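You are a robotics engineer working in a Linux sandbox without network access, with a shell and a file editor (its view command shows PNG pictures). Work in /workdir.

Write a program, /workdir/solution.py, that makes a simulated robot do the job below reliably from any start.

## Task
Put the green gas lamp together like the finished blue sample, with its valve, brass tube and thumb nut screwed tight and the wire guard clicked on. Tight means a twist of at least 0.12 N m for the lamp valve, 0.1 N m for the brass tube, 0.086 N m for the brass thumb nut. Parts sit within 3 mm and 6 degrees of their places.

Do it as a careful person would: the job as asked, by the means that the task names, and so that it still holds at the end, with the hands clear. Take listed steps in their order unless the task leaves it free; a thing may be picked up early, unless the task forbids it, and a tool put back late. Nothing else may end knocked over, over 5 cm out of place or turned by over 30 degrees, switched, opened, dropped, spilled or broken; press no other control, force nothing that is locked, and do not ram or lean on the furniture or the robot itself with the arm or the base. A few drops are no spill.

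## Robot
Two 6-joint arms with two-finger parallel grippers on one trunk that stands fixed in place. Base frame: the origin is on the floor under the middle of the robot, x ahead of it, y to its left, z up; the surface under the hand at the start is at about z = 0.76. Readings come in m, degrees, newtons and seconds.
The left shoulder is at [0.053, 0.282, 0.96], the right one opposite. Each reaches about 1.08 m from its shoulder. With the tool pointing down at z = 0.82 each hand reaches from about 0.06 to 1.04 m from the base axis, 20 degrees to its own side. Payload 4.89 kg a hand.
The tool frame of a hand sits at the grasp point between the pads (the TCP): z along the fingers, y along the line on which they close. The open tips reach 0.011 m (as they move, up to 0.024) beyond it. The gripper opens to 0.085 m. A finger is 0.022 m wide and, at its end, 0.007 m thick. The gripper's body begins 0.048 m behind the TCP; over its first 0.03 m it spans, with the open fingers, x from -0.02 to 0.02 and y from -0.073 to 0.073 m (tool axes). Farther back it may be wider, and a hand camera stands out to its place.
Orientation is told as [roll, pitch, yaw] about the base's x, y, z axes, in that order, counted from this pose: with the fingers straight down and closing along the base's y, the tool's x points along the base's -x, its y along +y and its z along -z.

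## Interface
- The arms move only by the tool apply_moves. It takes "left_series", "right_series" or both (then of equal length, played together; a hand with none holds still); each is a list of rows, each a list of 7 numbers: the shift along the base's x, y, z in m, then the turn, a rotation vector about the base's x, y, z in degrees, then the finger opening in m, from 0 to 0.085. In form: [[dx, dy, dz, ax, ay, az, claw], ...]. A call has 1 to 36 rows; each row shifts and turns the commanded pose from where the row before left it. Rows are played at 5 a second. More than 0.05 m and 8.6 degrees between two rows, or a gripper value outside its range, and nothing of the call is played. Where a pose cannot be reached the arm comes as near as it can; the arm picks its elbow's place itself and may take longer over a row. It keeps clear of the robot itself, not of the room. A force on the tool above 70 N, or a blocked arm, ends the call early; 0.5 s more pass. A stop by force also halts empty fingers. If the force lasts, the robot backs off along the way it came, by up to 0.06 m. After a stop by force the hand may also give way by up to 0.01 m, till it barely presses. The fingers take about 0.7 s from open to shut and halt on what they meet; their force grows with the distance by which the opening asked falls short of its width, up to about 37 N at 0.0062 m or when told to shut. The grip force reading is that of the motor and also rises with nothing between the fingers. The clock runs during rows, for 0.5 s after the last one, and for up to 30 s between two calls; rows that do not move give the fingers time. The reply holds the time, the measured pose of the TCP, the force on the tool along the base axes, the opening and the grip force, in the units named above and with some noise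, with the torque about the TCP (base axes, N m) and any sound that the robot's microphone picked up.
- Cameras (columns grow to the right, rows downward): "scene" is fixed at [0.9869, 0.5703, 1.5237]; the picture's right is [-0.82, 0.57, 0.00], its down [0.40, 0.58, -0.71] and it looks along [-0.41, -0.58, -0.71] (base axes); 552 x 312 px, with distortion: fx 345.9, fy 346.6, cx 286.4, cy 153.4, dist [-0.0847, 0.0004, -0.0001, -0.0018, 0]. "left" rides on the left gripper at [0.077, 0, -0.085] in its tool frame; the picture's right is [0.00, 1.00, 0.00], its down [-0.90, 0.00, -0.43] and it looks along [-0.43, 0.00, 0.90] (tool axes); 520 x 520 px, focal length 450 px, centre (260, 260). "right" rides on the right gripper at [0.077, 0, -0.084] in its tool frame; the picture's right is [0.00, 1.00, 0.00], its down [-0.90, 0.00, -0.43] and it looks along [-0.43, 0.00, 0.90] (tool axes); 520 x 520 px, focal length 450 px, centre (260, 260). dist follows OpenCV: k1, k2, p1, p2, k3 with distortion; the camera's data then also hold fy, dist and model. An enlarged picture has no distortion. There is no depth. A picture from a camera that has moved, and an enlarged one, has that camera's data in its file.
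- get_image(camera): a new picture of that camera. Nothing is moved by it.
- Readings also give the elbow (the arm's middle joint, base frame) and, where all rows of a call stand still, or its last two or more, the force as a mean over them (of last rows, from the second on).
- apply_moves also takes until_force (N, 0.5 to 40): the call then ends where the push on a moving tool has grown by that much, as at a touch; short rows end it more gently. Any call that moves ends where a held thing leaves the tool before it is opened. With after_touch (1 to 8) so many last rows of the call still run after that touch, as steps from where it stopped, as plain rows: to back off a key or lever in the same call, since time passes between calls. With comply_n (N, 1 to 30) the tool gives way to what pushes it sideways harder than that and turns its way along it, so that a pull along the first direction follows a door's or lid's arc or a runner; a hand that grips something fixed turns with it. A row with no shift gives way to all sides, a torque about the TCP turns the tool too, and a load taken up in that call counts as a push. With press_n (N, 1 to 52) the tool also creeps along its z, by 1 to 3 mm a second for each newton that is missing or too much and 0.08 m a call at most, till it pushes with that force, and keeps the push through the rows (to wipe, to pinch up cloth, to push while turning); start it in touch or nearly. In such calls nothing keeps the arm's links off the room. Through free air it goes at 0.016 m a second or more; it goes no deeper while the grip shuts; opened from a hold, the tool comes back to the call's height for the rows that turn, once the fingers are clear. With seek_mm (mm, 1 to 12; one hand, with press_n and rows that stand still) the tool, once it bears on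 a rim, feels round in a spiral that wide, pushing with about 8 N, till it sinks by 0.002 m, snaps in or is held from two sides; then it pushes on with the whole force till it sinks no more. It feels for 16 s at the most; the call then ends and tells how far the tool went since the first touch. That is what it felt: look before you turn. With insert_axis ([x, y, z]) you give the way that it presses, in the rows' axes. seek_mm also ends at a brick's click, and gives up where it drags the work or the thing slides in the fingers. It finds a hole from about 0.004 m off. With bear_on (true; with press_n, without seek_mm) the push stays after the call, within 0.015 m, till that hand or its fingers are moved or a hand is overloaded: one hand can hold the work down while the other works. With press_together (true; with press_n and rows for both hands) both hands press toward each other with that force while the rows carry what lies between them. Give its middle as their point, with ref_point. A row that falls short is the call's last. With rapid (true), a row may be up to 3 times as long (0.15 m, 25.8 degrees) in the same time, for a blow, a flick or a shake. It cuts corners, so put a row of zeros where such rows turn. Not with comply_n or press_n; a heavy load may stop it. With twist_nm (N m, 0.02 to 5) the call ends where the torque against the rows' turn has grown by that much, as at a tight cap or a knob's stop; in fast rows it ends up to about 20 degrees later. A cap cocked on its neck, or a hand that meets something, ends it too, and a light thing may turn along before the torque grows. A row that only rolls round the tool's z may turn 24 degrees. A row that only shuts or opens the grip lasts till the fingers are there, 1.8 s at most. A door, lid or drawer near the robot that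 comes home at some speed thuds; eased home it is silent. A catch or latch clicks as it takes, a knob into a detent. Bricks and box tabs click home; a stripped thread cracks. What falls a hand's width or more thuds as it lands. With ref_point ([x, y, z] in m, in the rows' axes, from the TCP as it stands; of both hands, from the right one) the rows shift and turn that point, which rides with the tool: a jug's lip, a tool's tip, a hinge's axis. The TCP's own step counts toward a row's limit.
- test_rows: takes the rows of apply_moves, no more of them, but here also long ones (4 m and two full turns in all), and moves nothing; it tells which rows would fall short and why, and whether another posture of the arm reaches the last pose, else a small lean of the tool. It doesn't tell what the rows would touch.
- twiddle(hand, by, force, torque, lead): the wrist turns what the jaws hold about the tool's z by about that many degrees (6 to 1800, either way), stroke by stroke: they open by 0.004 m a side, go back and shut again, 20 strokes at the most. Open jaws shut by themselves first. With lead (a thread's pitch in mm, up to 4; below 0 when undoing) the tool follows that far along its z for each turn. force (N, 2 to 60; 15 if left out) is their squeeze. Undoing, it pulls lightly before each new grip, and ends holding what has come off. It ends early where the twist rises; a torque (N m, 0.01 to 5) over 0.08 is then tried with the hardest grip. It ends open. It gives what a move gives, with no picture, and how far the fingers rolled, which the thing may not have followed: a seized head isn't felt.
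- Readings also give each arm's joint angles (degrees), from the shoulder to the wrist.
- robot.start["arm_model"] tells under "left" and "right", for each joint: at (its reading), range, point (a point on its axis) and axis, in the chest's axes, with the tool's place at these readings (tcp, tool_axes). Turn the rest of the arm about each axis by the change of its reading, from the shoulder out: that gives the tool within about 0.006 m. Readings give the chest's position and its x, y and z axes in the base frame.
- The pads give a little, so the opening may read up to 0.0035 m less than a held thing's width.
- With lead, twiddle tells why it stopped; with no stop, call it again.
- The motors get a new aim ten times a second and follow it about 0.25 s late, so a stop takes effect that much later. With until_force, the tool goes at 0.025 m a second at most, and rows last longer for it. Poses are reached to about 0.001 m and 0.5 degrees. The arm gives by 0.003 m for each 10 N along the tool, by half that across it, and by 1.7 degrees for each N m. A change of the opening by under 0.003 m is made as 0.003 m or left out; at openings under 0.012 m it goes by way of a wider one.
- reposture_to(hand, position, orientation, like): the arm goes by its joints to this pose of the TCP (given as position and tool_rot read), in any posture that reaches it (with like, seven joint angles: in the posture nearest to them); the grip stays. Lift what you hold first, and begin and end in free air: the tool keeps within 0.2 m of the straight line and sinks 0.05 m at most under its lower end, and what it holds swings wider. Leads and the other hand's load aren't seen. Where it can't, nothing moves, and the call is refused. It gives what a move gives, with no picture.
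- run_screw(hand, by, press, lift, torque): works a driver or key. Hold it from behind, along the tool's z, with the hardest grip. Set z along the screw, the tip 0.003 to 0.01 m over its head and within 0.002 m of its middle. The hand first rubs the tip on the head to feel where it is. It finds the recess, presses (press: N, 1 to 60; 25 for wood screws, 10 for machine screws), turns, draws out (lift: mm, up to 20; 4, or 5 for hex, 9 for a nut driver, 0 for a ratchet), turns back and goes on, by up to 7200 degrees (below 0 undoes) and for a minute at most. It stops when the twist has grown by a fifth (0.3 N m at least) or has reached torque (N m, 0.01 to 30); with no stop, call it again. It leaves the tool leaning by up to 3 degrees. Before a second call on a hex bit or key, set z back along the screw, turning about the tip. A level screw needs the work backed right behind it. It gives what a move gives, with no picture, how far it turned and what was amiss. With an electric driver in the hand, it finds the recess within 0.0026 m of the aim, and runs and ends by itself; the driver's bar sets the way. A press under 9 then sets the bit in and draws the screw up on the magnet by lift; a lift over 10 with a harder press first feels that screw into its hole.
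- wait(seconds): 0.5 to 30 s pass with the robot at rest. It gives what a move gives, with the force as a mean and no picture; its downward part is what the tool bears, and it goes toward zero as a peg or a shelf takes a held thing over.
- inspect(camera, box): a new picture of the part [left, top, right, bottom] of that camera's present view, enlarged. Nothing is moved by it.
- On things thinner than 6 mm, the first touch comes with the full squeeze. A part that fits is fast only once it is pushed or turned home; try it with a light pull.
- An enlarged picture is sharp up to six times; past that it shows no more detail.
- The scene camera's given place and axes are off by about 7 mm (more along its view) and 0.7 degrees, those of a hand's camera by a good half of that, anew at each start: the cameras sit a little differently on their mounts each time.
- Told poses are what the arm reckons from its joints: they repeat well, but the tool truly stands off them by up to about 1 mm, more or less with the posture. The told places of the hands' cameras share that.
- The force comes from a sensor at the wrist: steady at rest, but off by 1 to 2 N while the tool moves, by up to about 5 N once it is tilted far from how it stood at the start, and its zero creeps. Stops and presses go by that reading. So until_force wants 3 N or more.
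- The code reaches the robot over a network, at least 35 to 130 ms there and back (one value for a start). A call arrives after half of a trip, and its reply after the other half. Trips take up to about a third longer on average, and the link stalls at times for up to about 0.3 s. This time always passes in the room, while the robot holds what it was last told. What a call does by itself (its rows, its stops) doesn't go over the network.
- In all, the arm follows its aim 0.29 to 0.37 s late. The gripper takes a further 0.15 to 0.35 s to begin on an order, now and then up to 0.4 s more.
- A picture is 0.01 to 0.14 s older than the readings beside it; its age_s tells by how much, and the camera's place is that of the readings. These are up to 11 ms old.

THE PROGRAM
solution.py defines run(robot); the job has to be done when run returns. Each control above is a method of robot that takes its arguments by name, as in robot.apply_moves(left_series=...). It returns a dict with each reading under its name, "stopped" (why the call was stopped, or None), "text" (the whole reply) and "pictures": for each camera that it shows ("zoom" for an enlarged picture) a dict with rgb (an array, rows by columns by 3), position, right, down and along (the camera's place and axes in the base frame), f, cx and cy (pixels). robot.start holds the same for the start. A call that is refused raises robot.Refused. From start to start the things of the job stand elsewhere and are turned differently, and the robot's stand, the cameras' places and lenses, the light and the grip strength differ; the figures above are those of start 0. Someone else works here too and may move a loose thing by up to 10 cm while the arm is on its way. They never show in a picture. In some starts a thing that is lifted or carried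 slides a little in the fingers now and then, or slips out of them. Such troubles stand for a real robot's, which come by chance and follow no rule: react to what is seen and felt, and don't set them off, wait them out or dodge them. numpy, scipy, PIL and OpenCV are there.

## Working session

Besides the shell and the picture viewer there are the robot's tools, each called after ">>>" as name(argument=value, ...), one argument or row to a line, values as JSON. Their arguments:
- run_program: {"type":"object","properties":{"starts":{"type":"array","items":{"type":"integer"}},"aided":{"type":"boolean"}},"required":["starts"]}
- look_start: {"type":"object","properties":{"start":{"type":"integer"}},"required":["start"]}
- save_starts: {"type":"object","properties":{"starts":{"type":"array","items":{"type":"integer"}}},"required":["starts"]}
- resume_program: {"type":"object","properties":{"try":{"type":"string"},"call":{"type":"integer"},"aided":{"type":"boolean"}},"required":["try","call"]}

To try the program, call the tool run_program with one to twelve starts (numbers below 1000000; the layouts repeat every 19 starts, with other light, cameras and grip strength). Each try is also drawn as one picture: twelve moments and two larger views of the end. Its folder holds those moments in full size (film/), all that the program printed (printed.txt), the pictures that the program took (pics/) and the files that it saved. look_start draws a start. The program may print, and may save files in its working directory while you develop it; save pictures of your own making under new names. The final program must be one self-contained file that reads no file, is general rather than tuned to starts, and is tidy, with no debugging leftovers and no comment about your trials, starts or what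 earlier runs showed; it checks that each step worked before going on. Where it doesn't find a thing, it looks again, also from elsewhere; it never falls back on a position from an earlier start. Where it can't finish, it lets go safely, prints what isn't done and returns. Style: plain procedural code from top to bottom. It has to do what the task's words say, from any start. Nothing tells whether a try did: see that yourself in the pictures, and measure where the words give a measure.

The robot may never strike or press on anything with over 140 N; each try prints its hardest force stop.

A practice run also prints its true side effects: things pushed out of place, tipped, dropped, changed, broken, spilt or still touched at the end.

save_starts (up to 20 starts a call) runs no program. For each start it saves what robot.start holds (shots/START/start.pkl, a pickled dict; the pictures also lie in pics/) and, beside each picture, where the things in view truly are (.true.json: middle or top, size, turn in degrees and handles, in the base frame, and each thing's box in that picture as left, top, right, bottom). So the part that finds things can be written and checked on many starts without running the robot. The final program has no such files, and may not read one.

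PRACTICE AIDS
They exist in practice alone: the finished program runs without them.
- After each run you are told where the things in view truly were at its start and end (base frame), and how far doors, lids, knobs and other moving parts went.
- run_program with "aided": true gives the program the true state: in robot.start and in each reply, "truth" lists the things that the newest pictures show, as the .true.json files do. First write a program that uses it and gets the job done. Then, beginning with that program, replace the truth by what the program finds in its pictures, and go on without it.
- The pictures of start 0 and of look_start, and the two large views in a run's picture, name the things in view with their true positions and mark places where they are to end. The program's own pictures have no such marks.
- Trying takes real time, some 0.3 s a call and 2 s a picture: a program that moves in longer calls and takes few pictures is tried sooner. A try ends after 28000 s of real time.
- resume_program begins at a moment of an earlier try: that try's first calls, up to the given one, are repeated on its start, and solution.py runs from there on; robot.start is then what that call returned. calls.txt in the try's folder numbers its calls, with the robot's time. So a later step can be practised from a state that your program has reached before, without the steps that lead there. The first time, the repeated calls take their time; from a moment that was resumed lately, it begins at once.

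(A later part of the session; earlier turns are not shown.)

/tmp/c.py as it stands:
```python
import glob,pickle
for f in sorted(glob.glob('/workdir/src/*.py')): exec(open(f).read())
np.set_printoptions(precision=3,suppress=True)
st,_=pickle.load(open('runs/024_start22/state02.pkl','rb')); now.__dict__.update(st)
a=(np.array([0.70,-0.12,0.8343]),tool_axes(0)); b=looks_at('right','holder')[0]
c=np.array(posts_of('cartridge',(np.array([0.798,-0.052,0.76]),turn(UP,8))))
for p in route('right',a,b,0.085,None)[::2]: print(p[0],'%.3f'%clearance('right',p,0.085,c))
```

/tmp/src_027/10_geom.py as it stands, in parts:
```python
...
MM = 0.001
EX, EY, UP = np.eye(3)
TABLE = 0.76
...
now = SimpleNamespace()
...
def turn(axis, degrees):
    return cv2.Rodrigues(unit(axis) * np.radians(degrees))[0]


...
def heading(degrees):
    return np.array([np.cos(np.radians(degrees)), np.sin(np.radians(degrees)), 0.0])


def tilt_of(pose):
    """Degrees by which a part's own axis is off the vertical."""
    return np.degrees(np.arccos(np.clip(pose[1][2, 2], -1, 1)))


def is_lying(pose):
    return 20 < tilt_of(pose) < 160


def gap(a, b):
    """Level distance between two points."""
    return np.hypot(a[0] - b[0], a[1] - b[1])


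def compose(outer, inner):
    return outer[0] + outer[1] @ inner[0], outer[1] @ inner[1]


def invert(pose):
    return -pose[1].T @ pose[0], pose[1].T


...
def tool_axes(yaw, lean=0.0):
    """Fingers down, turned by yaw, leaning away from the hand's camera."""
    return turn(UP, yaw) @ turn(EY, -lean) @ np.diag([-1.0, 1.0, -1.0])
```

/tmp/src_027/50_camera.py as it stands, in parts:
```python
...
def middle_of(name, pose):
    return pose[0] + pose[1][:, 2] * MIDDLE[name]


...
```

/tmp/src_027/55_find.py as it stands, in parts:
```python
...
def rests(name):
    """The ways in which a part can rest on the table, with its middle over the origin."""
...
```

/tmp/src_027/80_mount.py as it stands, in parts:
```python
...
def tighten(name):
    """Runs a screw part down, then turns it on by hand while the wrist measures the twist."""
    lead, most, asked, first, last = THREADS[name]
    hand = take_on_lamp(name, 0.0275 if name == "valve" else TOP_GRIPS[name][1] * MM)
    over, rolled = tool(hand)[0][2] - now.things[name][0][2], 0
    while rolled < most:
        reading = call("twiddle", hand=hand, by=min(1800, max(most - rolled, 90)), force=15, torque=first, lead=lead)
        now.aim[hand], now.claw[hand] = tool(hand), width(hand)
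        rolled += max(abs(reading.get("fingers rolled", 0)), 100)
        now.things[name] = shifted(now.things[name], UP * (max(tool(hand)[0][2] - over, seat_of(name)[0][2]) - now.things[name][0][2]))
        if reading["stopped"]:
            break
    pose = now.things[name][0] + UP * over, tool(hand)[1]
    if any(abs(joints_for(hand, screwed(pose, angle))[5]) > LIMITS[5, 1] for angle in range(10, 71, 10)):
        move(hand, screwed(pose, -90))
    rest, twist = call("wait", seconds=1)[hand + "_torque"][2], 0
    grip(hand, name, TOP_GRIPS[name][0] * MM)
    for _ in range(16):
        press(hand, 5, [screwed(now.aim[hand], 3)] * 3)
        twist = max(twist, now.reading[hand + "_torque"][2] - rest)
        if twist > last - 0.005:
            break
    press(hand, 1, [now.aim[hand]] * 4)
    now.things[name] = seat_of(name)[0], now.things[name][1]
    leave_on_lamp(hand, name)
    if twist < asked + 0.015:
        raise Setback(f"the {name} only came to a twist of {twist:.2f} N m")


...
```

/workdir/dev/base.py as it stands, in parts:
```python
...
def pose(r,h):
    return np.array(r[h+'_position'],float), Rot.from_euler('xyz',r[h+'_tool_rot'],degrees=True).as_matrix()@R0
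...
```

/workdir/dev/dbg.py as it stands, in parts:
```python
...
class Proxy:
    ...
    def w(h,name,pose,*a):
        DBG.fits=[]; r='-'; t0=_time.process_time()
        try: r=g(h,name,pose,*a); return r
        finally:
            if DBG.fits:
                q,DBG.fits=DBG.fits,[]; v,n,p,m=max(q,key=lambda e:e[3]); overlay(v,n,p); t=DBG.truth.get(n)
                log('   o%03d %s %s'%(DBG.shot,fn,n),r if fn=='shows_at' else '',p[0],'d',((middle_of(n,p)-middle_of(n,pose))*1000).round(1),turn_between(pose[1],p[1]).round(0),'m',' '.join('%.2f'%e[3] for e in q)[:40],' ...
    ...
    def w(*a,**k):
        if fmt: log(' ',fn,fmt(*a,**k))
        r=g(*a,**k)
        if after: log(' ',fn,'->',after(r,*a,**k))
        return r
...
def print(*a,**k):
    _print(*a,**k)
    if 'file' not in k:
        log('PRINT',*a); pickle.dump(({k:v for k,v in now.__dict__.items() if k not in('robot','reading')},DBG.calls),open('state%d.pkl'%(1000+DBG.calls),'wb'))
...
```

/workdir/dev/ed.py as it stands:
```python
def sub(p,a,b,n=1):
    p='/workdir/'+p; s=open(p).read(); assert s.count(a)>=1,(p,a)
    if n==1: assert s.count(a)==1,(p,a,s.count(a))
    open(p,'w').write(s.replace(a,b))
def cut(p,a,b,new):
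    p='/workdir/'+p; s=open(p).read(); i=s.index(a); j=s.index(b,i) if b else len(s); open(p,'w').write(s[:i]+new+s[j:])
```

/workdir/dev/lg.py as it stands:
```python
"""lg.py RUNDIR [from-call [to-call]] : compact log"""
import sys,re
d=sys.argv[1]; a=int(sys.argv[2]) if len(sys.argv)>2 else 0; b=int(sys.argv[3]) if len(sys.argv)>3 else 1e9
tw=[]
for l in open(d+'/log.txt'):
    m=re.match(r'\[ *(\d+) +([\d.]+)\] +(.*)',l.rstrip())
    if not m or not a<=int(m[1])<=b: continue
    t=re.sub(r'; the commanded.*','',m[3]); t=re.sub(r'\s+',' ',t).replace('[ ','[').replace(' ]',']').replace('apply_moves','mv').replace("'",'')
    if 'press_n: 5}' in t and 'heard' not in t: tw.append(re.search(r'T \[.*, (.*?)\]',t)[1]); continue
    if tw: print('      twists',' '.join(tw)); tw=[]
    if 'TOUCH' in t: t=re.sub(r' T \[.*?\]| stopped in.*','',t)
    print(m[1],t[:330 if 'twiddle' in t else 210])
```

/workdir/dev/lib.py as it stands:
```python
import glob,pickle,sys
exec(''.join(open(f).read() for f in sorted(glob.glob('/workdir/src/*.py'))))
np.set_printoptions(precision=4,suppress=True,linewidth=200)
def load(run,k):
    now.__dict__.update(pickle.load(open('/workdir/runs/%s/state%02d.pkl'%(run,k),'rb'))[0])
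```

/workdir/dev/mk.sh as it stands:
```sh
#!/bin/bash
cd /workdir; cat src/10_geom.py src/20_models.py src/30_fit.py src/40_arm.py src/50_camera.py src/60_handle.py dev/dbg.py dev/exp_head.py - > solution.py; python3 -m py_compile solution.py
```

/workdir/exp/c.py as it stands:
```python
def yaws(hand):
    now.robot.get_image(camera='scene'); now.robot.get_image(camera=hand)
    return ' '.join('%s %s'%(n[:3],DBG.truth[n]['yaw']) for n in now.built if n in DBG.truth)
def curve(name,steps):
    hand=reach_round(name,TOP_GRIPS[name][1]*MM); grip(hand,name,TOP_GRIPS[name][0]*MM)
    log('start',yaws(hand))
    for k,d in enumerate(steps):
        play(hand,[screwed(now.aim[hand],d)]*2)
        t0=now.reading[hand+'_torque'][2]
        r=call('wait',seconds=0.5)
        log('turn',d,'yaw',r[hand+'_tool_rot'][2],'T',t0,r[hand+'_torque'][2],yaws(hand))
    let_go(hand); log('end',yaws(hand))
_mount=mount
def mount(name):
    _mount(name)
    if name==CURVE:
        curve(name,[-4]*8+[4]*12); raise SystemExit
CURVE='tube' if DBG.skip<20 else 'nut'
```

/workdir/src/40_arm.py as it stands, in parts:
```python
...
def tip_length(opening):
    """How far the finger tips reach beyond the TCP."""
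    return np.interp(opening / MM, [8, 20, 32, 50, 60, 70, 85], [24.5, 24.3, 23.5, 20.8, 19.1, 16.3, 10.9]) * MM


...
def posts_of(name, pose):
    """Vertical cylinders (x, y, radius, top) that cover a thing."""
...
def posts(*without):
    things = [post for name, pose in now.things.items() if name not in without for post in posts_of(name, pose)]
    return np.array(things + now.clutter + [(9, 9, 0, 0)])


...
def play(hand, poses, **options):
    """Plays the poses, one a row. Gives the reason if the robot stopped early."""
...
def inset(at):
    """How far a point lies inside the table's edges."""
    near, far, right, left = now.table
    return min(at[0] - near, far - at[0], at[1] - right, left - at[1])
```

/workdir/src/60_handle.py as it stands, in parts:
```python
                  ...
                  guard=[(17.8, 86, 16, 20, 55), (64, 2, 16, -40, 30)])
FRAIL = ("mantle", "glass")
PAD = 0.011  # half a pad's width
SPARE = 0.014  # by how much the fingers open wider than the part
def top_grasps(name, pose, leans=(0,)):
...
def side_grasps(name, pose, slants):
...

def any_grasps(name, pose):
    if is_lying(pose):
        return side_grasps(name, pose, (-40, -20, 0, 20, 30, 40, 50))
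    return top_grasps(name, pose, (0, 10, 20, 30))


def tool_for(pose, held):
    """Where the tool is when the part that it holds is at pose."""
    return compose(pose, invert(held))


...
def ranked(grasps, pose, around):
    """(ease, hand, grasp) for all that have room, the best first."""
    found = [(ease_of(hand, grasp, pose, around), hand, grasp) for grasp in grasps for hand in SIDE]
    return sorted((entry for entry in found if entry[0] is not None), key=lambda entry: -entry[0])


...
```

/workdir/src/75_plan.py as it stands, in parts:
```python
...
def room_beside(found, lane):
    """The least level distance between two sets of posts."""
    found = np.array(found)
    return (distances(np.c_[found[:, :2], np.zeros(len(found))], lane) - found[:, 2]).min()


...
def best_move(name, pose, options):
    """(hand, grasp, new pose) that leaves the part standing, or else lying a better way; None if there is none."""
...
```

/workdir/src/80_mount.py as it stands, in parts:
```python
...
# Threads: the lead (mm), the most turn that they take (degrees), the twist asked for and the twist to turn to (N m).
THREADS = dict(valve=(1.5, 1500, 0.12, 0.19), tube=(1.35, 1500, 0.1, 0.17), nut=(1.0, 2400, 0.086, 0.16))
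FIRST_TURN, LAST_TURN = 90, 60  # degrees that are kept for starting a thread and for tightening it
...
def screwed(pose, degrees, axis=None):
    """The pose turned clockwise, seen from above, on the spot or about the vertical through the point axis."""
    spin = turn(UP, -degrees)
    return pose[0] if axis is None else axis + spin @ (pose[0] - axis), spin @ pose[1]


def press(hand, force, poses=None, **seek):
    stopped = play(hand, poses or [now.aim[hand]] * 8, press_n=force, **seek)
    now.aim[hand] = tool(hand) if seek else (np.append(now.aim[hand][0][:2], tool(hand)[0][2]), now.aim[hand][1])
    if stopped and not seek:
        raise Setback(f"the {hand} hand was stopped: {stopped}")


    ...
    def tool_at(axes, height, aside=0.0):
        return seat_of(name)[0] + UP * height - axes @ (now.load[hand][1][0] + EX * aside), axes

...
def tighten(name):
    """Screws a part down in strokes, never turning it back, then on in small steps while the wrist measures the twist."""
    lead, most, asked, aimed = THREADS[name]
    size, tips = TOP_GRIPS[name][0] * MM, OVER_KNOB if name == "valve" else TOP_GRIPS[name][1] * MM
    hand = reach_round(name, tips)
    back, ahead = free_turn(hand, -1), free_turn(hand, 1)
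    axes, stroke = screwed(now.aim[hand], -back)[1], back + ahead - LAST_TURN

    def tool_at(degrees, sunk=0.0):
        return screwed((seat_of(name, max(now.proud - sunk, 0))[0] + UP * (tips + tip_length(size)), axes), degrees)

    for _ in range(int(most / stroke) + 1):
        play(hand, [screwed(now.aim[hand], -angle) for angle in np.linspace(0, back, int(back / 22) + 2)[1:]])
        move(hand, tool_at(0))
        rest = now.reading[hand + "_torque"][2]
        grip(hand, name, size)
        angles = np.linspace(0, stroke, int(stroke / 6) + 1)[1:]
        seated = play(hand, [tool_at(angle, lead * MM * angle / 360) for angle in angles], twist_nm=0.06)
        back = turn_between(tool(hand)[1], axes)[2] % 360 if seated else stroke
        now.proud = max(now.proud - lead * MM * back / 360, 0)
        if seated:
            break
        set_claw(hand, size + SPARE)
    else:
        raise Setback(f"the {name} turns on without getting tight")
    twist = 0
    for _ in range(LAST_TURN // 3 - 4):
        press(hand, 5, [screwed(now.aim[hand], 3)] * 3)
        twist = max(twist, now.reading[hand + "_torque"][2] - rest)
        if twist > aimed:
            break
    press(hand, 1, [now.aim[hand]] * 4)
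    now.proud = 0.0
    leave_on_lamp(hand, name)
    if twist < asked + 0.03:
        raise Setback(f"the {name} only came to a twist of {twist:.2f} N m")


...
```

```bash
cd /workdir
PYTHONPATH=dev python3 - <<'E'
from ed import *
P='src/80_mount.py'
sub(P,'valve=(1.5, 1500, 0.12, 0.19), tube=(1.35, 1500, 0.1, 0.17), nut=(1.0, 2400, 0.086, 0.16)','valve=(1.5, 1500, 0.12, 0.18), tube=(1.35, 1500, 0.1, 0.14), nut=(1.0, 2400, 0.086, 0.14)')
sub(P,'''    for _ in range(LAST_TURN // 3 - 4):
        press(hand, 5, [screwed(now.aim[hand], 3)] * 3)
''','''    for _ in range(LAST_TURN // 5 - 1):
        press(hand, 5, [screwed(now.aim[hand], 5)] * 5)
''')
sub(P,'twist < asked + 0.03','twist < asked + 0.015')
sub(P,'then on in small steps while the wrist measures the twist."""','then on in small steps till the wrist holds the twist."""')
E
python3 dev/build.py resume runs/027_start32 16 extra=exp/c.py
```

```text
resume at call 232
1788 lines
```

>>> resume_program(
  try="027_start32",
  call=232,
  aided=true,
)

```text
start 32: the program ran to its end; ended at 1050 s after 183 calls; force stops 0; side effects: none; picture: runs/033_start32/film.png
truly, at the start (base frame, m): green gas cartridge middle [0.795, -0.004, 0.811], turned -82.0 degrees; glass holder middle [0.615, 0.111, 0.767], turned -109.0 degrees; clay burner middle [0.743, -0.151, 0.77], turned -50.0 degrees; gas mantle middle [0.679, -0.104, 0.776], turned 153.0 degrees; lamp glass middle [0.866, 0.142, 0.799], turned -79.0 degrees; green lamp hood middle [0.757, 0.168, 0.771], turned -86.0 degrees; lamp valve middle [0.674, -0.385, 0.774], turned -60.0 degrees; brass tube middle [0.652, 0.009, 0.768], turned -164.0 degrees; wire guard middle [0.658, 0.289, 0.786], turned -107.0 degrees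; brass thumb nut middle [0.645, -0.158, 0.766], turned -163.0 degrees; finished blue gas lamp middle [0.86, -0.29, 0.887], turned -90.0 degrees; dial middle [0.92, 0.32, 0.808], turned to 0.0 degrees (shut 0.0, open 355.0); kitchen timer middle [0.92, 0.32, 0.777], turned -110.0 degrees
truly, at the end (base frame, m): green gas cartridge middle [0.774, 0.001, 0.811], turned -85.0 degrees; glass holder middle [0.759, 0.0, 0.898], turned -175.0 degrees; clay burner middle [0.743, -0.151, 0.77], turned -50.0 degrees; gas mantle middle [0.679, -0.104, 0.776], turned 153.0 degrees; lamp glass middle [0.866, 0.142, 0.799], turned -79.0 degrees; green lamp hood middle [0.757, 0.168, 0.771], turned -86.0 degrees; lamp valve middle [0.755, -0.005, 0.878], turned -38.0 degrees; brass tube middle [0.759, 0.0, 0.911], turned 60.0 degrees; wire guard middle [0.658, 0.289, 0.786], turned -107.0 degrees; brass thumb nut middle [0.645, -0.158, 0.766], turned -163.0 degrees; marmalade jar middle [1.03, -0.05, 0.822], turned -90.0 degrees; finished blue gas lamp middle [0.86, -0.29, 0.887], turned -90.0 degrees; salt shaker middle [1.04, -0.17, 0.804], turned 90.0 degrees; pepper mill middle [1.02, -0.25, 0.85], turned 90.0 degrees; butter dish lid middle [1.06, 0.17, 0.804], turned 100.0 degrees; dial middle [0.92, 0.32, 0.808], turned to 0.0 degrees (shut 0.0, open 355.0)
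truly, parts that move: dial turns from 0 (shut) to 355 (open) degrees: 0 at the start, 0 to 0 on the way, 0 at the end
Setback: the tube has slipped out of the fingers.
```

```bash
cd /workdir; python3 dev/lg.py $(ls -d runs/* | tail -1) | grep -v " wait " | sed -n '/STEP 17/,$p' | cut -c1-200
```

```text
249 STEP 17 mount (tube,) real 32
249 put_on tube
249 pick right tube [0.69 -0.23 0.76] tilt 0 head -0 lean 0
254 o006 measure tube [0.6898 -0.2296 0.7604] d [-0.3 0.7 0.4] [-0. 0. -0.] m 0.79 0.31 0.32 cpu 0.1 true [0.69, -0.23, 0.777] tilt 0
256 feel False left [0.11 -0.28 0.63]
257 o007 shows_at tube True [0.6899 -0.2297 0.76] d [0.2 -0. -0.] [-0. 0. 0.] m 0.94 0.94 0.55 0.54 cpu 0.2 true [0.69, -0.23, 0.777] tilt 0
259 mv r {} [0.6893, -0.2299, 0.8263] yaw -0.1 F [-0.3, 0.1, -0.7] T [0.0, -0.06, -0.02] w 0.0 stopped in row 7 (right hand): the held thing left the tool
259 PRINT Setback: the tube has slipped out of the fingers.
259 empty_hands
271 table [0.59 1.155 -0.66 0.395] sample [845 -289] | cartridge [760 -1] | valve [760 -1] err 7 | holder [760 -1] err 1 | hood [758 168] err 1 | mantle [679 -104] err 0 | nut [646 -158] err 1 | tube 
271 put_on tube
271 pick right tube [0.69 -0.23 0.76] tilt 0 head -0 lean 0
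276 o008 measure tube [0.6897 -0.2295 0.7604] d [-0.6 0.5 0.4] [-0. 0. -0.] m 0.79 0.37 0.11 cpu 0.1 true [0.69, -0.23, 0.777] tilt 0
278 feel False left [0.24 -0.03 0.53]
279 o009 shows_at tube True [0.6899 -0.2297 0.7603] d [0.3 -0.2 0.3] [-0. 0. 0.] m 0.94 0.94 0.54 0.54 cpu 0.2 true [0.69, -0.23, 0.777] tilt 0
281 pick -> True w 16.8
283 o010 measure neck [0.7593 0.0002 0.8562] d [-0.6 1. 0.2] [0. 0. 0.] m 0.77 0.48 0.16 cpu 0.3
284 o011 check_hold tube True m [0.9 0.9 0.89 0.89 0.89] moved [-0.3 0.2 -0.2] rot [-0.2 0.2 -0.] held [-0.1 0.2 37.] fit [0.8154 -0.0001 0.9138] true [0.816, -0.001, 0.931] tilt 1
286 mv r {until_force: 4} [0.7588, 0.0002, 0.9335] yaw -0.2 F [-0.2, 1.4, -0.5] w 0.0168
286 feel True left [-0.35 0.2 7.77]
      twists 0.01
288 mv r {press_n: 1} [0.7589, 0.0003, 0.9332] yaw -90.0 F [0.1, 0.2, -0.5] T [-0.01, -0.01, -0.02] w 0.0168
291 o012 shows_at tube True [0.7592 0.0004 0.897] d [-0.1 0.1 0.] [0. 0. -0.] m 0.87 0.87 0.53 0.61 cpu 0.3 true [0.759, 0.0, 0.914] tilt 0
291 tighten tube cartridge -85.0 valve -28.0 holder -68.0 tube -18.0
293 o013 measure tube [0.7589 0.0002 0.8968] d [-0.4 -0. -0.2] [-0. -0. 0.] m 0.80 0.22 0.30 cpu 0.2 true [0.759, 0.0, 0.914] tilt 0
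295 feel False left [0.53 -0.21 0.05]
299 mv r {twist_nm: 0.06} [0.7589, 0.0001, 0.9331] yaw -37.7 F [-0.2, 0.9, -0.2] T [-0.11, -0.05, 0.01] w 0.0168
300 mv r {twist_nm: 0.06} [0.759, 0.0005, 0.9331] yaw -80.0 F [-0.1, -0.7, -1.4] T [0.12, -0.05, 0.01] w 0.0168
305 mv r {twist_nm: 0.06} [0.7592, 0.0002, 0.9326] yaw -38.0 F [0.8, -0.9, -0.6] T [0.12, 0.11, 0.02] w 0.0168
306 mv r {twist_nm: 0.06} [0.7593, 0.0, 0.9326] yaw -80.1 F [-0.1, 0.0, -0.4] T [-0.01, 0.0, 0.01] w 0.0168
311 mv r {twist_nm: 0.06} [0.7591, 0.0002, 0.9323] yaw -37.9 F [0.5, 0.4, 1.7] T [-0.06, 0.03, 0.0] w 0.0168
312 mv r {twist_nm: 0.06} [0.7592, 0.0002, 0.9322] yaw -80.3 F [0.6, 0.2, 3.3] T [-0.03, 0.02, 0.01] w 0.0168
317 mv r {twist_nm: 0.06} [0.7592, 0.0001, 0.9308] yaw -37.8 F [0.8, -0.1, -0.3] T [0.03, 0.05, 0.02] w 0.0168
318 mv r {twist_nm: 0.06} [0.7591, 0.0, 0.9308] yaw -63.3 F [0.2, 0.1, -1.4] T [-0.01, 0.01, -0.16] w 0.0168 stopped in row 6 (right hand): the torque grew by the amount asked
      twists 0.21
320 mv r {press_n: 1} [0.7591, 0.0001, 0.9307] yaw -67.0 F [0.2, -0.7, -0.2] T [0.1, -0.03, 0.13] w 0.0168
323 o014 shows_at tube True [0.7589 0.0002 0.8937] d [0. 0. 0.7] [-0. 0. -0.] m 0.87 0.87 0.49 0.52 cpu 0.3 true [0.759, 0.0, 0.911] tilt 0
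323 tighten -> cartridge -85.0 valve -38.0 holder -174.0 tube 62.0
325 o015 measure tube [0.759 0.0004 0.8931] d [0.1 0.2 0.1] [-0. 0. 0.] m 0.80 0.47 0.18 cpu 0.2 true [0.759, 0.0, 0.911] tilt 0
327 feel False left [0.32 0.21 0.25]
330 start car -85.0 val -38.0 hol -174.0 tub 62.0
334 turn -4 yaw -16.0 T -0.22 -0.13 car -85.0 val -37.0 hol -174.0 tub 62.0
338 turn -4 yaw -12.0 T -0.19 -0.11 car -85.0 val -34.0 hol -171.0 tub 66.0
342 turn -4 yaw -7.8 T -0.12 -0.08 car -85.0 val -34.0 hol -171.0 tub 70.0
346 turn -4 yaw -3.9 T -0.04 -0.03 car -85.0 val -34.0 hol -171.0 tub 74.0
350 turn -4 yaw 0.3 T -0.01 -0.01 car -85.0 val -34.0 hol -171.0 tub 78.0
354 turn -4 yaw 4.0 T -0.01 -0.01 car -85.0 val -34.0 hol -171.0 tub 81.0
358 turn -4 yaw 8.0 T -0.01 0.0 car -85.0 val -34.0 hol -171.0 tub 85.0
362 turn -4 yaw 12.0 T -0.01 -0.01 car -85.0 val -34.0 hol -171.0 tub 89.0
366 turn 4 yaw 8.4 T 0.01 0.0 car -85.0 val -34.0 hol -171.0 tub 86.0
370 turn 4 yaw 4.3 T 0.02 0.01 car -85.0 val -34.0 hol -171.0 tub 82.0
374 turn 4 yaw 0.1 T 0.0 -0.01 car -85.0 val -34.0 hol -171.0 tub 78.0
378 turn 4 yaw -3.6 T 0.05 0.04 car -85.0 val -34.0 hol -171.0 tub 74.0
382 turn 4 yaw -7.6 T 0.13 0.09 car -85.0 val -34.0 hol -171.0 tub 70.0
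386 turn 4 yaw -11.6 T 0.18 0.12 car -85.0 val -34.0 hol -171.0 tub 68.0
390 turn 4 yaw -15.6 T 0.19 0.13 car -85.0 val -37.0 hol -174.0 tub 64.0
394 turn 4 yaw -19.4 T 0.23 0.16 car -85.0 val -38.0 hol -174.0 tub 62.0
398 turn 4 yaw -23.4 T 0.25 0.15 car -85.0 val -38.0 hol -174.0 tub 61.0
402 turn 4 yaw -27.7 T 0.2 0.13 car -85.0 val -38.0 hol -175.0 tub 60.0
406 turn 4 yaw -31.5 T 0.16 0.12 car -85.0 val -38.0 hol -175.0 tub 60.0
410 turn 4 yaw -35.5 T 0.1 0.07 car -85.0 val -38.0 hol -175.0 tub 60.0
414 end car -85.0 val -38.0 hol -175.0 tub 60.0
414 END real 376
```

```bash
cd /workdir
PYTHONPATH=dev python3 - <<'E'
from ed import *
P='src/80_mount.py'
sub(P,'valve=(1.5, 1500, 0.12, 0.18), tube=(1.35, 1500, 0.1, 0.14), nut=(1.0, 2400, 0.086, 0.14)','valve=(1.65, 1500, 0.12, 0.18), tube=(1.45, 1500, 0.1, 0.14), nut=(0.94, 2400, 0.086, 0.14)')
sub(P,'''        angles = np.linspace(0, stroke, int(stroke / 6) + 1)[1:]
        seated = play(hand, [tool_at(angle, lead * MM * angle / 360) for angle in angles], twist_nm=0.06)
''','''        angles = [2]
        while angles[-1] < stroke:
            far_from_seat = now.proud > lead * MM * (angles[-1] + 110) / 360
            angles.append(min(angles[-1] + (7.5 if far_from_seat else 2.5), stroke))
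        seated = play(hand, [tool_at(angle, lead * MM * angle / 360) for angle in angles], twist_nm=0.06)
''')
sub(P,'"""Screws a part down in strokes, never turning it back, then on in small steps till the wrist holds the twist."""','''"""Screws a part down in strokes, slowly near its seat, since a stop at speed turns back and loosens
    the threads below; then on in small steps till the wrist holds the twist."""''')
E
cat > dev/cover.py <<'E'
"""cover.py RUN K name [n] : random rests near the lamp; can the planner get the part standing & handy?"""
exec(open('/workdir/dev/lib.py').read())
import time
run,k,name=sys.argv[1],int(sys.argv[2]),sys.argv[3]; n=int(sys.argv[4]) if len(sys.argv)>4 else 40
mode=sys.argv[5] if len(sys.argv)>5 else 'lying'
rng=np.random.default_rng(1); load(run,k); base=dict(now.things); lamp=base['cartridge'][0]; ok=0; t0=time.time(); bad=[]; moves=[]
ways=[w for w in rests(name) if (is_lying(w) if mode=='lying' else tilt_of(w)>160 if mode=='inv' else tilt_of(w)<20)]
done=0
while done<n:
    now.things=dict(base); w=ways[rng.integers(len(ways))]; a=rng.uniform(0,360); r=rng.uniform(.07,.2)
    R=turn(UP,rng.uniform(0,360)); pose=(R@w[0]+(lamp+heading(a)*r)*[1,1,0],R@w[1])
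    if room_beside(posts_of(name,pose),posts(name))<0.001 or inset(middle_of(name,pose))<0.015: continue
    done+=1; now.things[name]=pose; good=False
    for i in range(5):
        p=now.things[name]
        if tilt_of(p)<20 and ranked(top_grasps(name,p),p,posts(name)): good=True; break
        plan=plan_move(name) if 'plan_move' in globals() else best_move(name,p,ranked(any_grasps(name,p),p,posts(name)))
        if not plan: break
        t=plan[2]
        if 20<tilt_of(t)<80: t=(middle_of(name,t)*[1,1,0]+UP*TABLE,np.eye(3))
        now.things[name]=t
    ok+=good; moves.append(i)
    if not good: bad.append((round(r*1000),round(a),round(np.degrees(np.arctan2(pose[1][1,2],pose[1][0,2]))-a)%360,round(room_beside(posts_of(name,pose),np.array([q for o in base if o!=name for q in posts_of(o,base[o])]))*1000),i,len(ranked(any_grasps(name,p),p,posts(name)))))
print(name,mode,ok,'/',n,'moves',np.bincount(moves),'%.1fs each'%((time.time()-t0)/n)); print(' (r,angle,rel heading,gap,i,grasps)',sorted(bad))
E
python3 dev/cover.py 027_start32 23 nut 60; python3 dev/cover.py 027_start32 17 tube 40
```

```text
nut lying 42 / 60 moves [18 28 14] 0.5s each
 (r,angle,rel heading,gap,i,grasps) [(71, 99, 274, 2, 0, 0), (72, 326, 263, 3, 0, 0), (73, 212, 50, 2, 0, 0), (74, 198, 113, 4, 0, 0), (83, 104, 263, 5, 0, 0), (84, 152, 96, 4, 0, 0), (89, 342, 79, 12, 0, 0), (90, 343, 221, 12, 0, 0), (95, 289, 241, 25, 0, 0), (106, 258, 270, 3, 0, 0), (108, 145, 280, 11, 0, 0), (111, 135, 254, 5, 0, 0), (134, 6, 104, 26, 0, 0), (137, 349, 173, 38, 0, 0), (140, 347, 12, 41, 0, 0), (160, 330, 330, 77, 0, 0), (165, 310, 7, 84, 0, 0), (177, 23, 177, 73, 0, 0)]
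tube lying 30 / 40 moves [10 17 13] 0.8s each
 (r,angle,rel heading,gap,i,grasps) [(73, 212, 70, 2, 0, 0), (84, 152, 136, 5, 0, 0), (87, 172, 68, 15, 0, 0), (89, 342, 159, 3, 0, 0), (94, 264, 157, 2, 0, 0), (139, 14, 51, 25, 0, 0), (160, 330, 110, 72, 0, 0), (165, 310, 107, 73, 0, 0), (184, 310, 280, 67, 0, 0), (185, 298, 100, 31, 0, 0)]
```

```bash
cd /workdir && PYTHONPATH=dev python3 - <<'E'
from ed import *
H='src/60_handle.py'
sub(H,'''FRAIL = (''','''# Lying, by the two ends: length and the pads' depth under the axis (mm).
END_GRIPS = dict(valve=(43, 13), tube=(35, 6), burner=(21, 8.5), mantle=(33, 7), nut=(13, 8.5))
# Upside down: the part's height, its width and the height at which it is that wide (mm).
UPSET = dict(holder=(15, 64.9, 13.5), hood=(21, 75.9, 19.7), nut=(13, 21.7, 10))
FRAIL = (''')
cut(H,'def any_grasps(','def tool_for(','''def pinch(pose, point, axes, size, depth):
    """The grasp that has point well inside the pads, whose lowest corner is depth under it."""
    lower = axes[:, 0] * -np.sign(axes[2, 0].round(3))
    margin = depth / (-axes[2, 2] - lower[2])
    tip = point + axes[:, 2] * margin + lower * (min(margin, PAD) - PAD)
    return size, compose(invert((tip - axes[:, 2] * tip_length(size), axes)), pose)


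def end_grasps(name, pose):
    size, depth = np.array(END_GRIPS[name]) * MM
    yaw = np.degrees(np.arctan2(pose[1][1, 2], pose[1][0, 2]))
    return [pinch(pose, pose[0] + pose[1][:, 2] * size / 2, tool_axes(yaw + side, lean), size, depth)
            for side in (-90, 90) for lean in (-45, -30, -15, 0, 15, 30, 45, 55)]


def upset_grasps(name, pose, leans):
    _, size, height = np.array(UPSET[name]) * MM
    return [pinch(pose, np.append(pose[0][:2], TABLE + height), tool_axes(yaw, lean), size, height - 0.003)
            for yaw in range(-180, 180, 15) for lean in leans]


def any_grasps(name, pose):
    if is_upset(pose):
        return upset_grasps(name, pose, (0, 20, 40, TOPPLE))
    if is_lying(pose):
        return list(side_grasps(name, pose, (-40, -20, 0, 20, 30, 40, 50))) + (end_grasps(name, pose) if name in END_GRIPS else [])
    return top_grasps(name, pose, (0, 10, 20, 30))


''')
sub(H,'''PAD = 0.011''','''TOPPLE = 60  # the lean with which a part that is upside down is taken to turn it over
PAD = 0.011''')
sub('src/10_geom.py','''def gap(''','''def is_upset(pose):
    return tilt_of(pose) >= 160


def gap(''')
E
python3 dev/cover.py 027_start32 23 nut 60; python3 dev/cover.py 027_start32 17 tube 40;  python3 dev/cover.py 027_start24 15 valve 40; python3 dev/cover.py 027_start21 19 mantle 40 standing
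```

```text
nut lying 48 / 60 moves [12 28 20] 0.7s each
 (r,angle,rel heading,gap,i,grasps) [(71, 99, 274, 2, 0, 0), (72, 326, 263, 3, 0, 0), (73, 212, 50, 2, 0, 0), (74, 198, 113, 4, 0, 0), (83, 104, 263, 5, 0, 0), (84, 152, 96, 4, 0, 0), (89, 342, 79, 12, 0, 0), (90, 343, 221, 12, 0, 0), (106, 258, 270, 3, 0, 0), (111, 135, 254, 5, 0, 0), (134, 6, 104, 26, 0, 0), (137, 349, 173, 38, 0, 0)]
tube lying 36 / 40 moves [ 4 17 19] 1.1s each
 (r,angle,rel heading,gap,i,grasps) [(73, 212, 70, 2, 0, 0), (84, 152, 136, 5, 0, 0), (89, 342, 159, 3, 0, 0), (94, 264, 157, 2, 0, 0)]
valve lying 35 / 40 moves [ 5 10 25] 1.1s each
 (r,angle,rel heading,gap,i,grasps) [(92, 24, 176, 1, 0, 0), (95, 289, 321, 9, 0, 0), (96, 196, 343, 9, 0, 0), (115, 341, 211, 11, 0, 0), (185, 298, 260, 4, 0, 0)]
mantle standing 40 / 40 moves [30 10] 0.2s each
 (r,angle,rel heading,gap,i,grasps) []
```

```bash
cd /workdir && ls && wc -l src/*
```

```text
__pycache__
dev
exp
pics
runs
shots
solution.py
src
start0
tru.py
   75 src/10_geom.py
   69 src/20_models.py
  166 src/30_fit.py
  276 src/40_arm.py
   63 src/50_camera.py
  204 src/55_find.py
  275 src/60_handle.py
  103 src/70_survey.py
  153 src/75_plan.py
  224 src/80_mount.py
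   91 src/90_run.py
 1699 total
```

```bash
cd /workdir && cat src/10_geom* src/20_models*
```

```text
from types import SimpleNamespace

import cv2
import numpy as np
from scipy.optimize import least_squares
from scipy.spatial.transform import Rotation

MM = 0.001
EX, EY, UP = np.eye(3)
TABLE = 0.76
SIDE = {"left": 1, "right": -1}
ORDER = ["valve", "holder", "tube", "burner", "mantle", "glass", "guard", "hood", "nut"]

# What the program knows at the moment; run() fills it.
now = SimpleNamespace()


class Setback(Exception):
    """A step didn't work; the text says what was seen or felt."""


def unit(v):
    return np.asarray(v, float) / np.linalg.norm(v)


def cross(a, b):
    return np.array([a[1] * b[2] - a[2] * b[1], a[2] * b[0] - a[0] * b[2], a[0] * b[1] - a[1] * b[0]])


def turn(axis, degrees):
    return cv2.Rodrigues(unit(axis) * np.radians(degrees))[0]


def turn_between(axes_from, axes_to):
    """Rotation vector in degrees."""
    return Rotation.from_matrix(axes_to @ axes_from.T).as_rotvec(degrees=True)


def heading(degrees):
    return np.array([np.cos(np.radians(degrees)), np.sin(np.radians(degrees)), 0.0])


def tilt_of(pose):
    """Degrees by which a part's own axis is off the vertical."""
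    return np.degrees(np.arccos(np.clip(pose[1][2, 2], -1, 1)))


def is_lying(pose):
    return 20 < tilt_of(pose) < 160


def is_upset(pose):
    return tilt_of(pose) >= 160


def gap(a, b):
    """Level distance between two points."""
    return np.hypot(a[0] - b[0], a[1] - b[1])


def compose(outer, inner):
    return outer[0] + outer[1] @ inner[0], outer[1] @ inner[1]


def invert(pose):
    return -pose[1].T @ pose[0], pose[1].T


def shifted(pose, by):
    return pose[0] + by, pose[1]


def tool_axes(yaw, lean=0.0):
    """Fingers down, turned by yaw, leaning away from the hand's camera."""
    return turn(UP, yaw) @ turn(EY, -lean) @ np.diag([-1.0, 1.0, -1.0])


# ---------------------------------------------------------------- the parts' shapes
# A part is a list of turned solids. A profile lists (radius, height) in mm. A part's own frame
# has its origin in the middle of its foot and z along its axis; a pose is (origin, axes).
# Paints are (red over green, blue over green, lightness), as logarithms relative to the table's wood.
GREEN, BLUE, BRASS, RED = (-1.3, 0.05, -0.3), (-1.3, 1.23, -0.2), (-0.25, -0.5, 0.1), (0.8, 0.55, -0.4)
STEEL, WHITE, BLACK, CLAY = (-0.42, 0.46, 0.25), (-0.47, 0.5, 0.6), (-0.38, 0.5, -1.2), (-0.1, 0.36, -0.9)
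CLEAR, RIM = (-0.12, 0.15, 0.0), (-0.3, 0.34, 0.2)


def solid(paint, profile, origin=(0, 0, 0), axes=np.eye(3), rims=True):
    profile = np.array(profile, float)
    raster = np.zeros((int(profile[:, 1].max() * 10) + 5, int(profile[:, 0].max() * 10) + 5), np.uint8)
    cv2.fillPoly(raster, [np.round(profile * 10 + [0, 1]).astype(np.int32)], 1)
    raster = cv2.erode(raster, np.ones((3, 3), np.uint8))
    return dict(paint=paint, profile=profile * MM, origin=np.array(origin) * MM, axes=axes, rims=rims, raster=raster)


def rod(paint, radius, start, direction, length):
    across = unit(np.cross(direction, [0.3, 0.9, 0.2]))
    axes = np.stack([across, np.cross(direction, across), direction], 1)
    return solid(paint, [(0, 0), (radius, 0), (radius, length), (0, length)], start, axes, rims=False)


FEET = (0, 120, 240)
SHAPES = {
    "cartridge": [solid(GREEN, [(0, 20), (53.5, 20), (53.5, 62), (52, 68), (38, 86), (16, 93), (0, 93)], rims=False),
                  rod(BLACK, 57, (0, 0, 0), UP, 20),
                  *[rod(BLACK, 9, heading(a) * 55 + 8 * UP, heading(a), 35) for a in FEET],
                  solid(GREEN, [(0, 93), (16, 93), (16, 96), (0, 96)]),
                  solid(BRASS, [(0, 96), (5.2, 96), (5.2, 102), (4.25, 103), (0, 103)])],
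    "valve": [solid(BLACK, [(0, 8), (5.85, 8), (5.85, 0), (15.95, 0), (15.95, 32), (13.7, 34), (0, 34)]),
              solid(BRASS, [(0, 34), (3.9, 34), (3.9, 41), (3, 43), (0, 43)]),
              solid(RED, [(0, 15), (2.5, 15), (2.5, 20), (7.95, 20), (7.95, 28), (6.9, 29), (0, 29)],
                    (0, 0, 17.7), turn(EY, 90))],
    "holder": [solid(STEEL, [(4.65, 0), (32.45, 0), (32.45, 3), (28.15, 3), (28.15, 15), (26.9, 15), (25.65, 13.8),
                             (25.65, 3), (4.65, 3), (4.65, 0)])],
    "tube": [solid(BRASS, [(0, 7), (4.6, 7), (4.6, 0), (8.5, 0), (8.5, 25), (7.6, 26), (4, 26), (4, 34), (3.2, 35), (0, 35)])],
    "burner": [solid(CLAY, [(0, 9), (4.6, 9), (4.6, 0), (11, 0), (11, 10.5), (5, 10.5), (5, 20), (4, 21), (0, 21)])],
    "mantle": [solid(WHITE, [(0, 11), (5.6, 11), (5.6, 0), (9.5, 0), (9.5, 12), (10.35, 23.5), (5.3, 33), (0, 33)])],
    "glass": [solid(CLEAR, [(22.1, 0), (24.95, 0), (24.95, 78), (22.1, 78), (22.1, 0)])],
    "guard": [solid(STEEL, [(28.8, 0), (32, 0), (32, 9.1), (28.8, 9.1), (28.8, 0)]),
              solid(STEEL, [(0, 80.4), (8.9, 80.4), (8.9, 94), (2.9, 94), (2.9, 113), (2.2, 114), (0, 114)]),
              *[rod(STEEL, 1.4, heading(a) * 30.4 + 9 * UP, UP, 74) for a in (45, 135, 225, 315)],
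              *[rod(STEEL, 1.4, heading(a) * 8 + 83 * UP, heading(a), 22.4) for a in (45, 135, 225, 315)]],
    "hood": [solid(GREEN, [(3.6, 6), (9.5, 6), (9.5, 0), (37.95, 0), (37.95, 2.5), (11, 9.9), (11, 21), (3.6, 21), (3.6, 6)])],
    "nut": [solid(BRASS, [(0, 6), (3.6, 6), (3.6, 0), (10.9, 0), (10.8, 11.1), (8.8, 13), (0, 13)])],
}
# Heights of the parts' feet over the table in the finished lamp.
SEAT = dict(cartridge=0, valve=0.096, holder=0.13, tube=0.133, burner=0.159, mantle=0.1695, glass=0.133, guard=0.133,
            hood=0.2207, nut=0.2417)
# The height on each part that its position is best seen at.
MIDDLE = dict(cartridge=0.098, sample=0.098, valve=0.02, holder=0.008, tube=0.016, burner=0.01, mantle=0.017, glass=0.05,
              guard=0.055, hood=0.01, nut=0.008, nipple=0.098, neck=0.036, boss=0.1, stud=0.004)


def stacked(names, base="cartridge"):
    """The solids of these parts where they sit in the lamp, in the frame of base."""
    return [dict(body, origin=body["origin"] + UP * (SEAT[name] - SEAT[base])) for name in names for body in SHAPES[name]]


SHAPES["sample"] = [dict(body, paint=BLUE if body["paint"] == GREEN else body["paint"]) for body in stacked(SEAT)]
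# Round pieces of the lamp to aim at.
MARKS = dict(nipple=SHAPES["cartridge"][-2:], neck=SHAPES["valve"][:2], boss=SHAPES["guard"][1:2],
             stud=[solid(STEEL, [(2.95, 0), (2.95, 4), (0, 4)])])
OWNER = dict(nipple="cartridge", neck="valve", boss="guard", stud="guard")
SHAPES.update(MARKS)
SEAT.update(nipple=0, neck=SEAT["valve"], boss=SEAT["guard"], stud=0.242)
```

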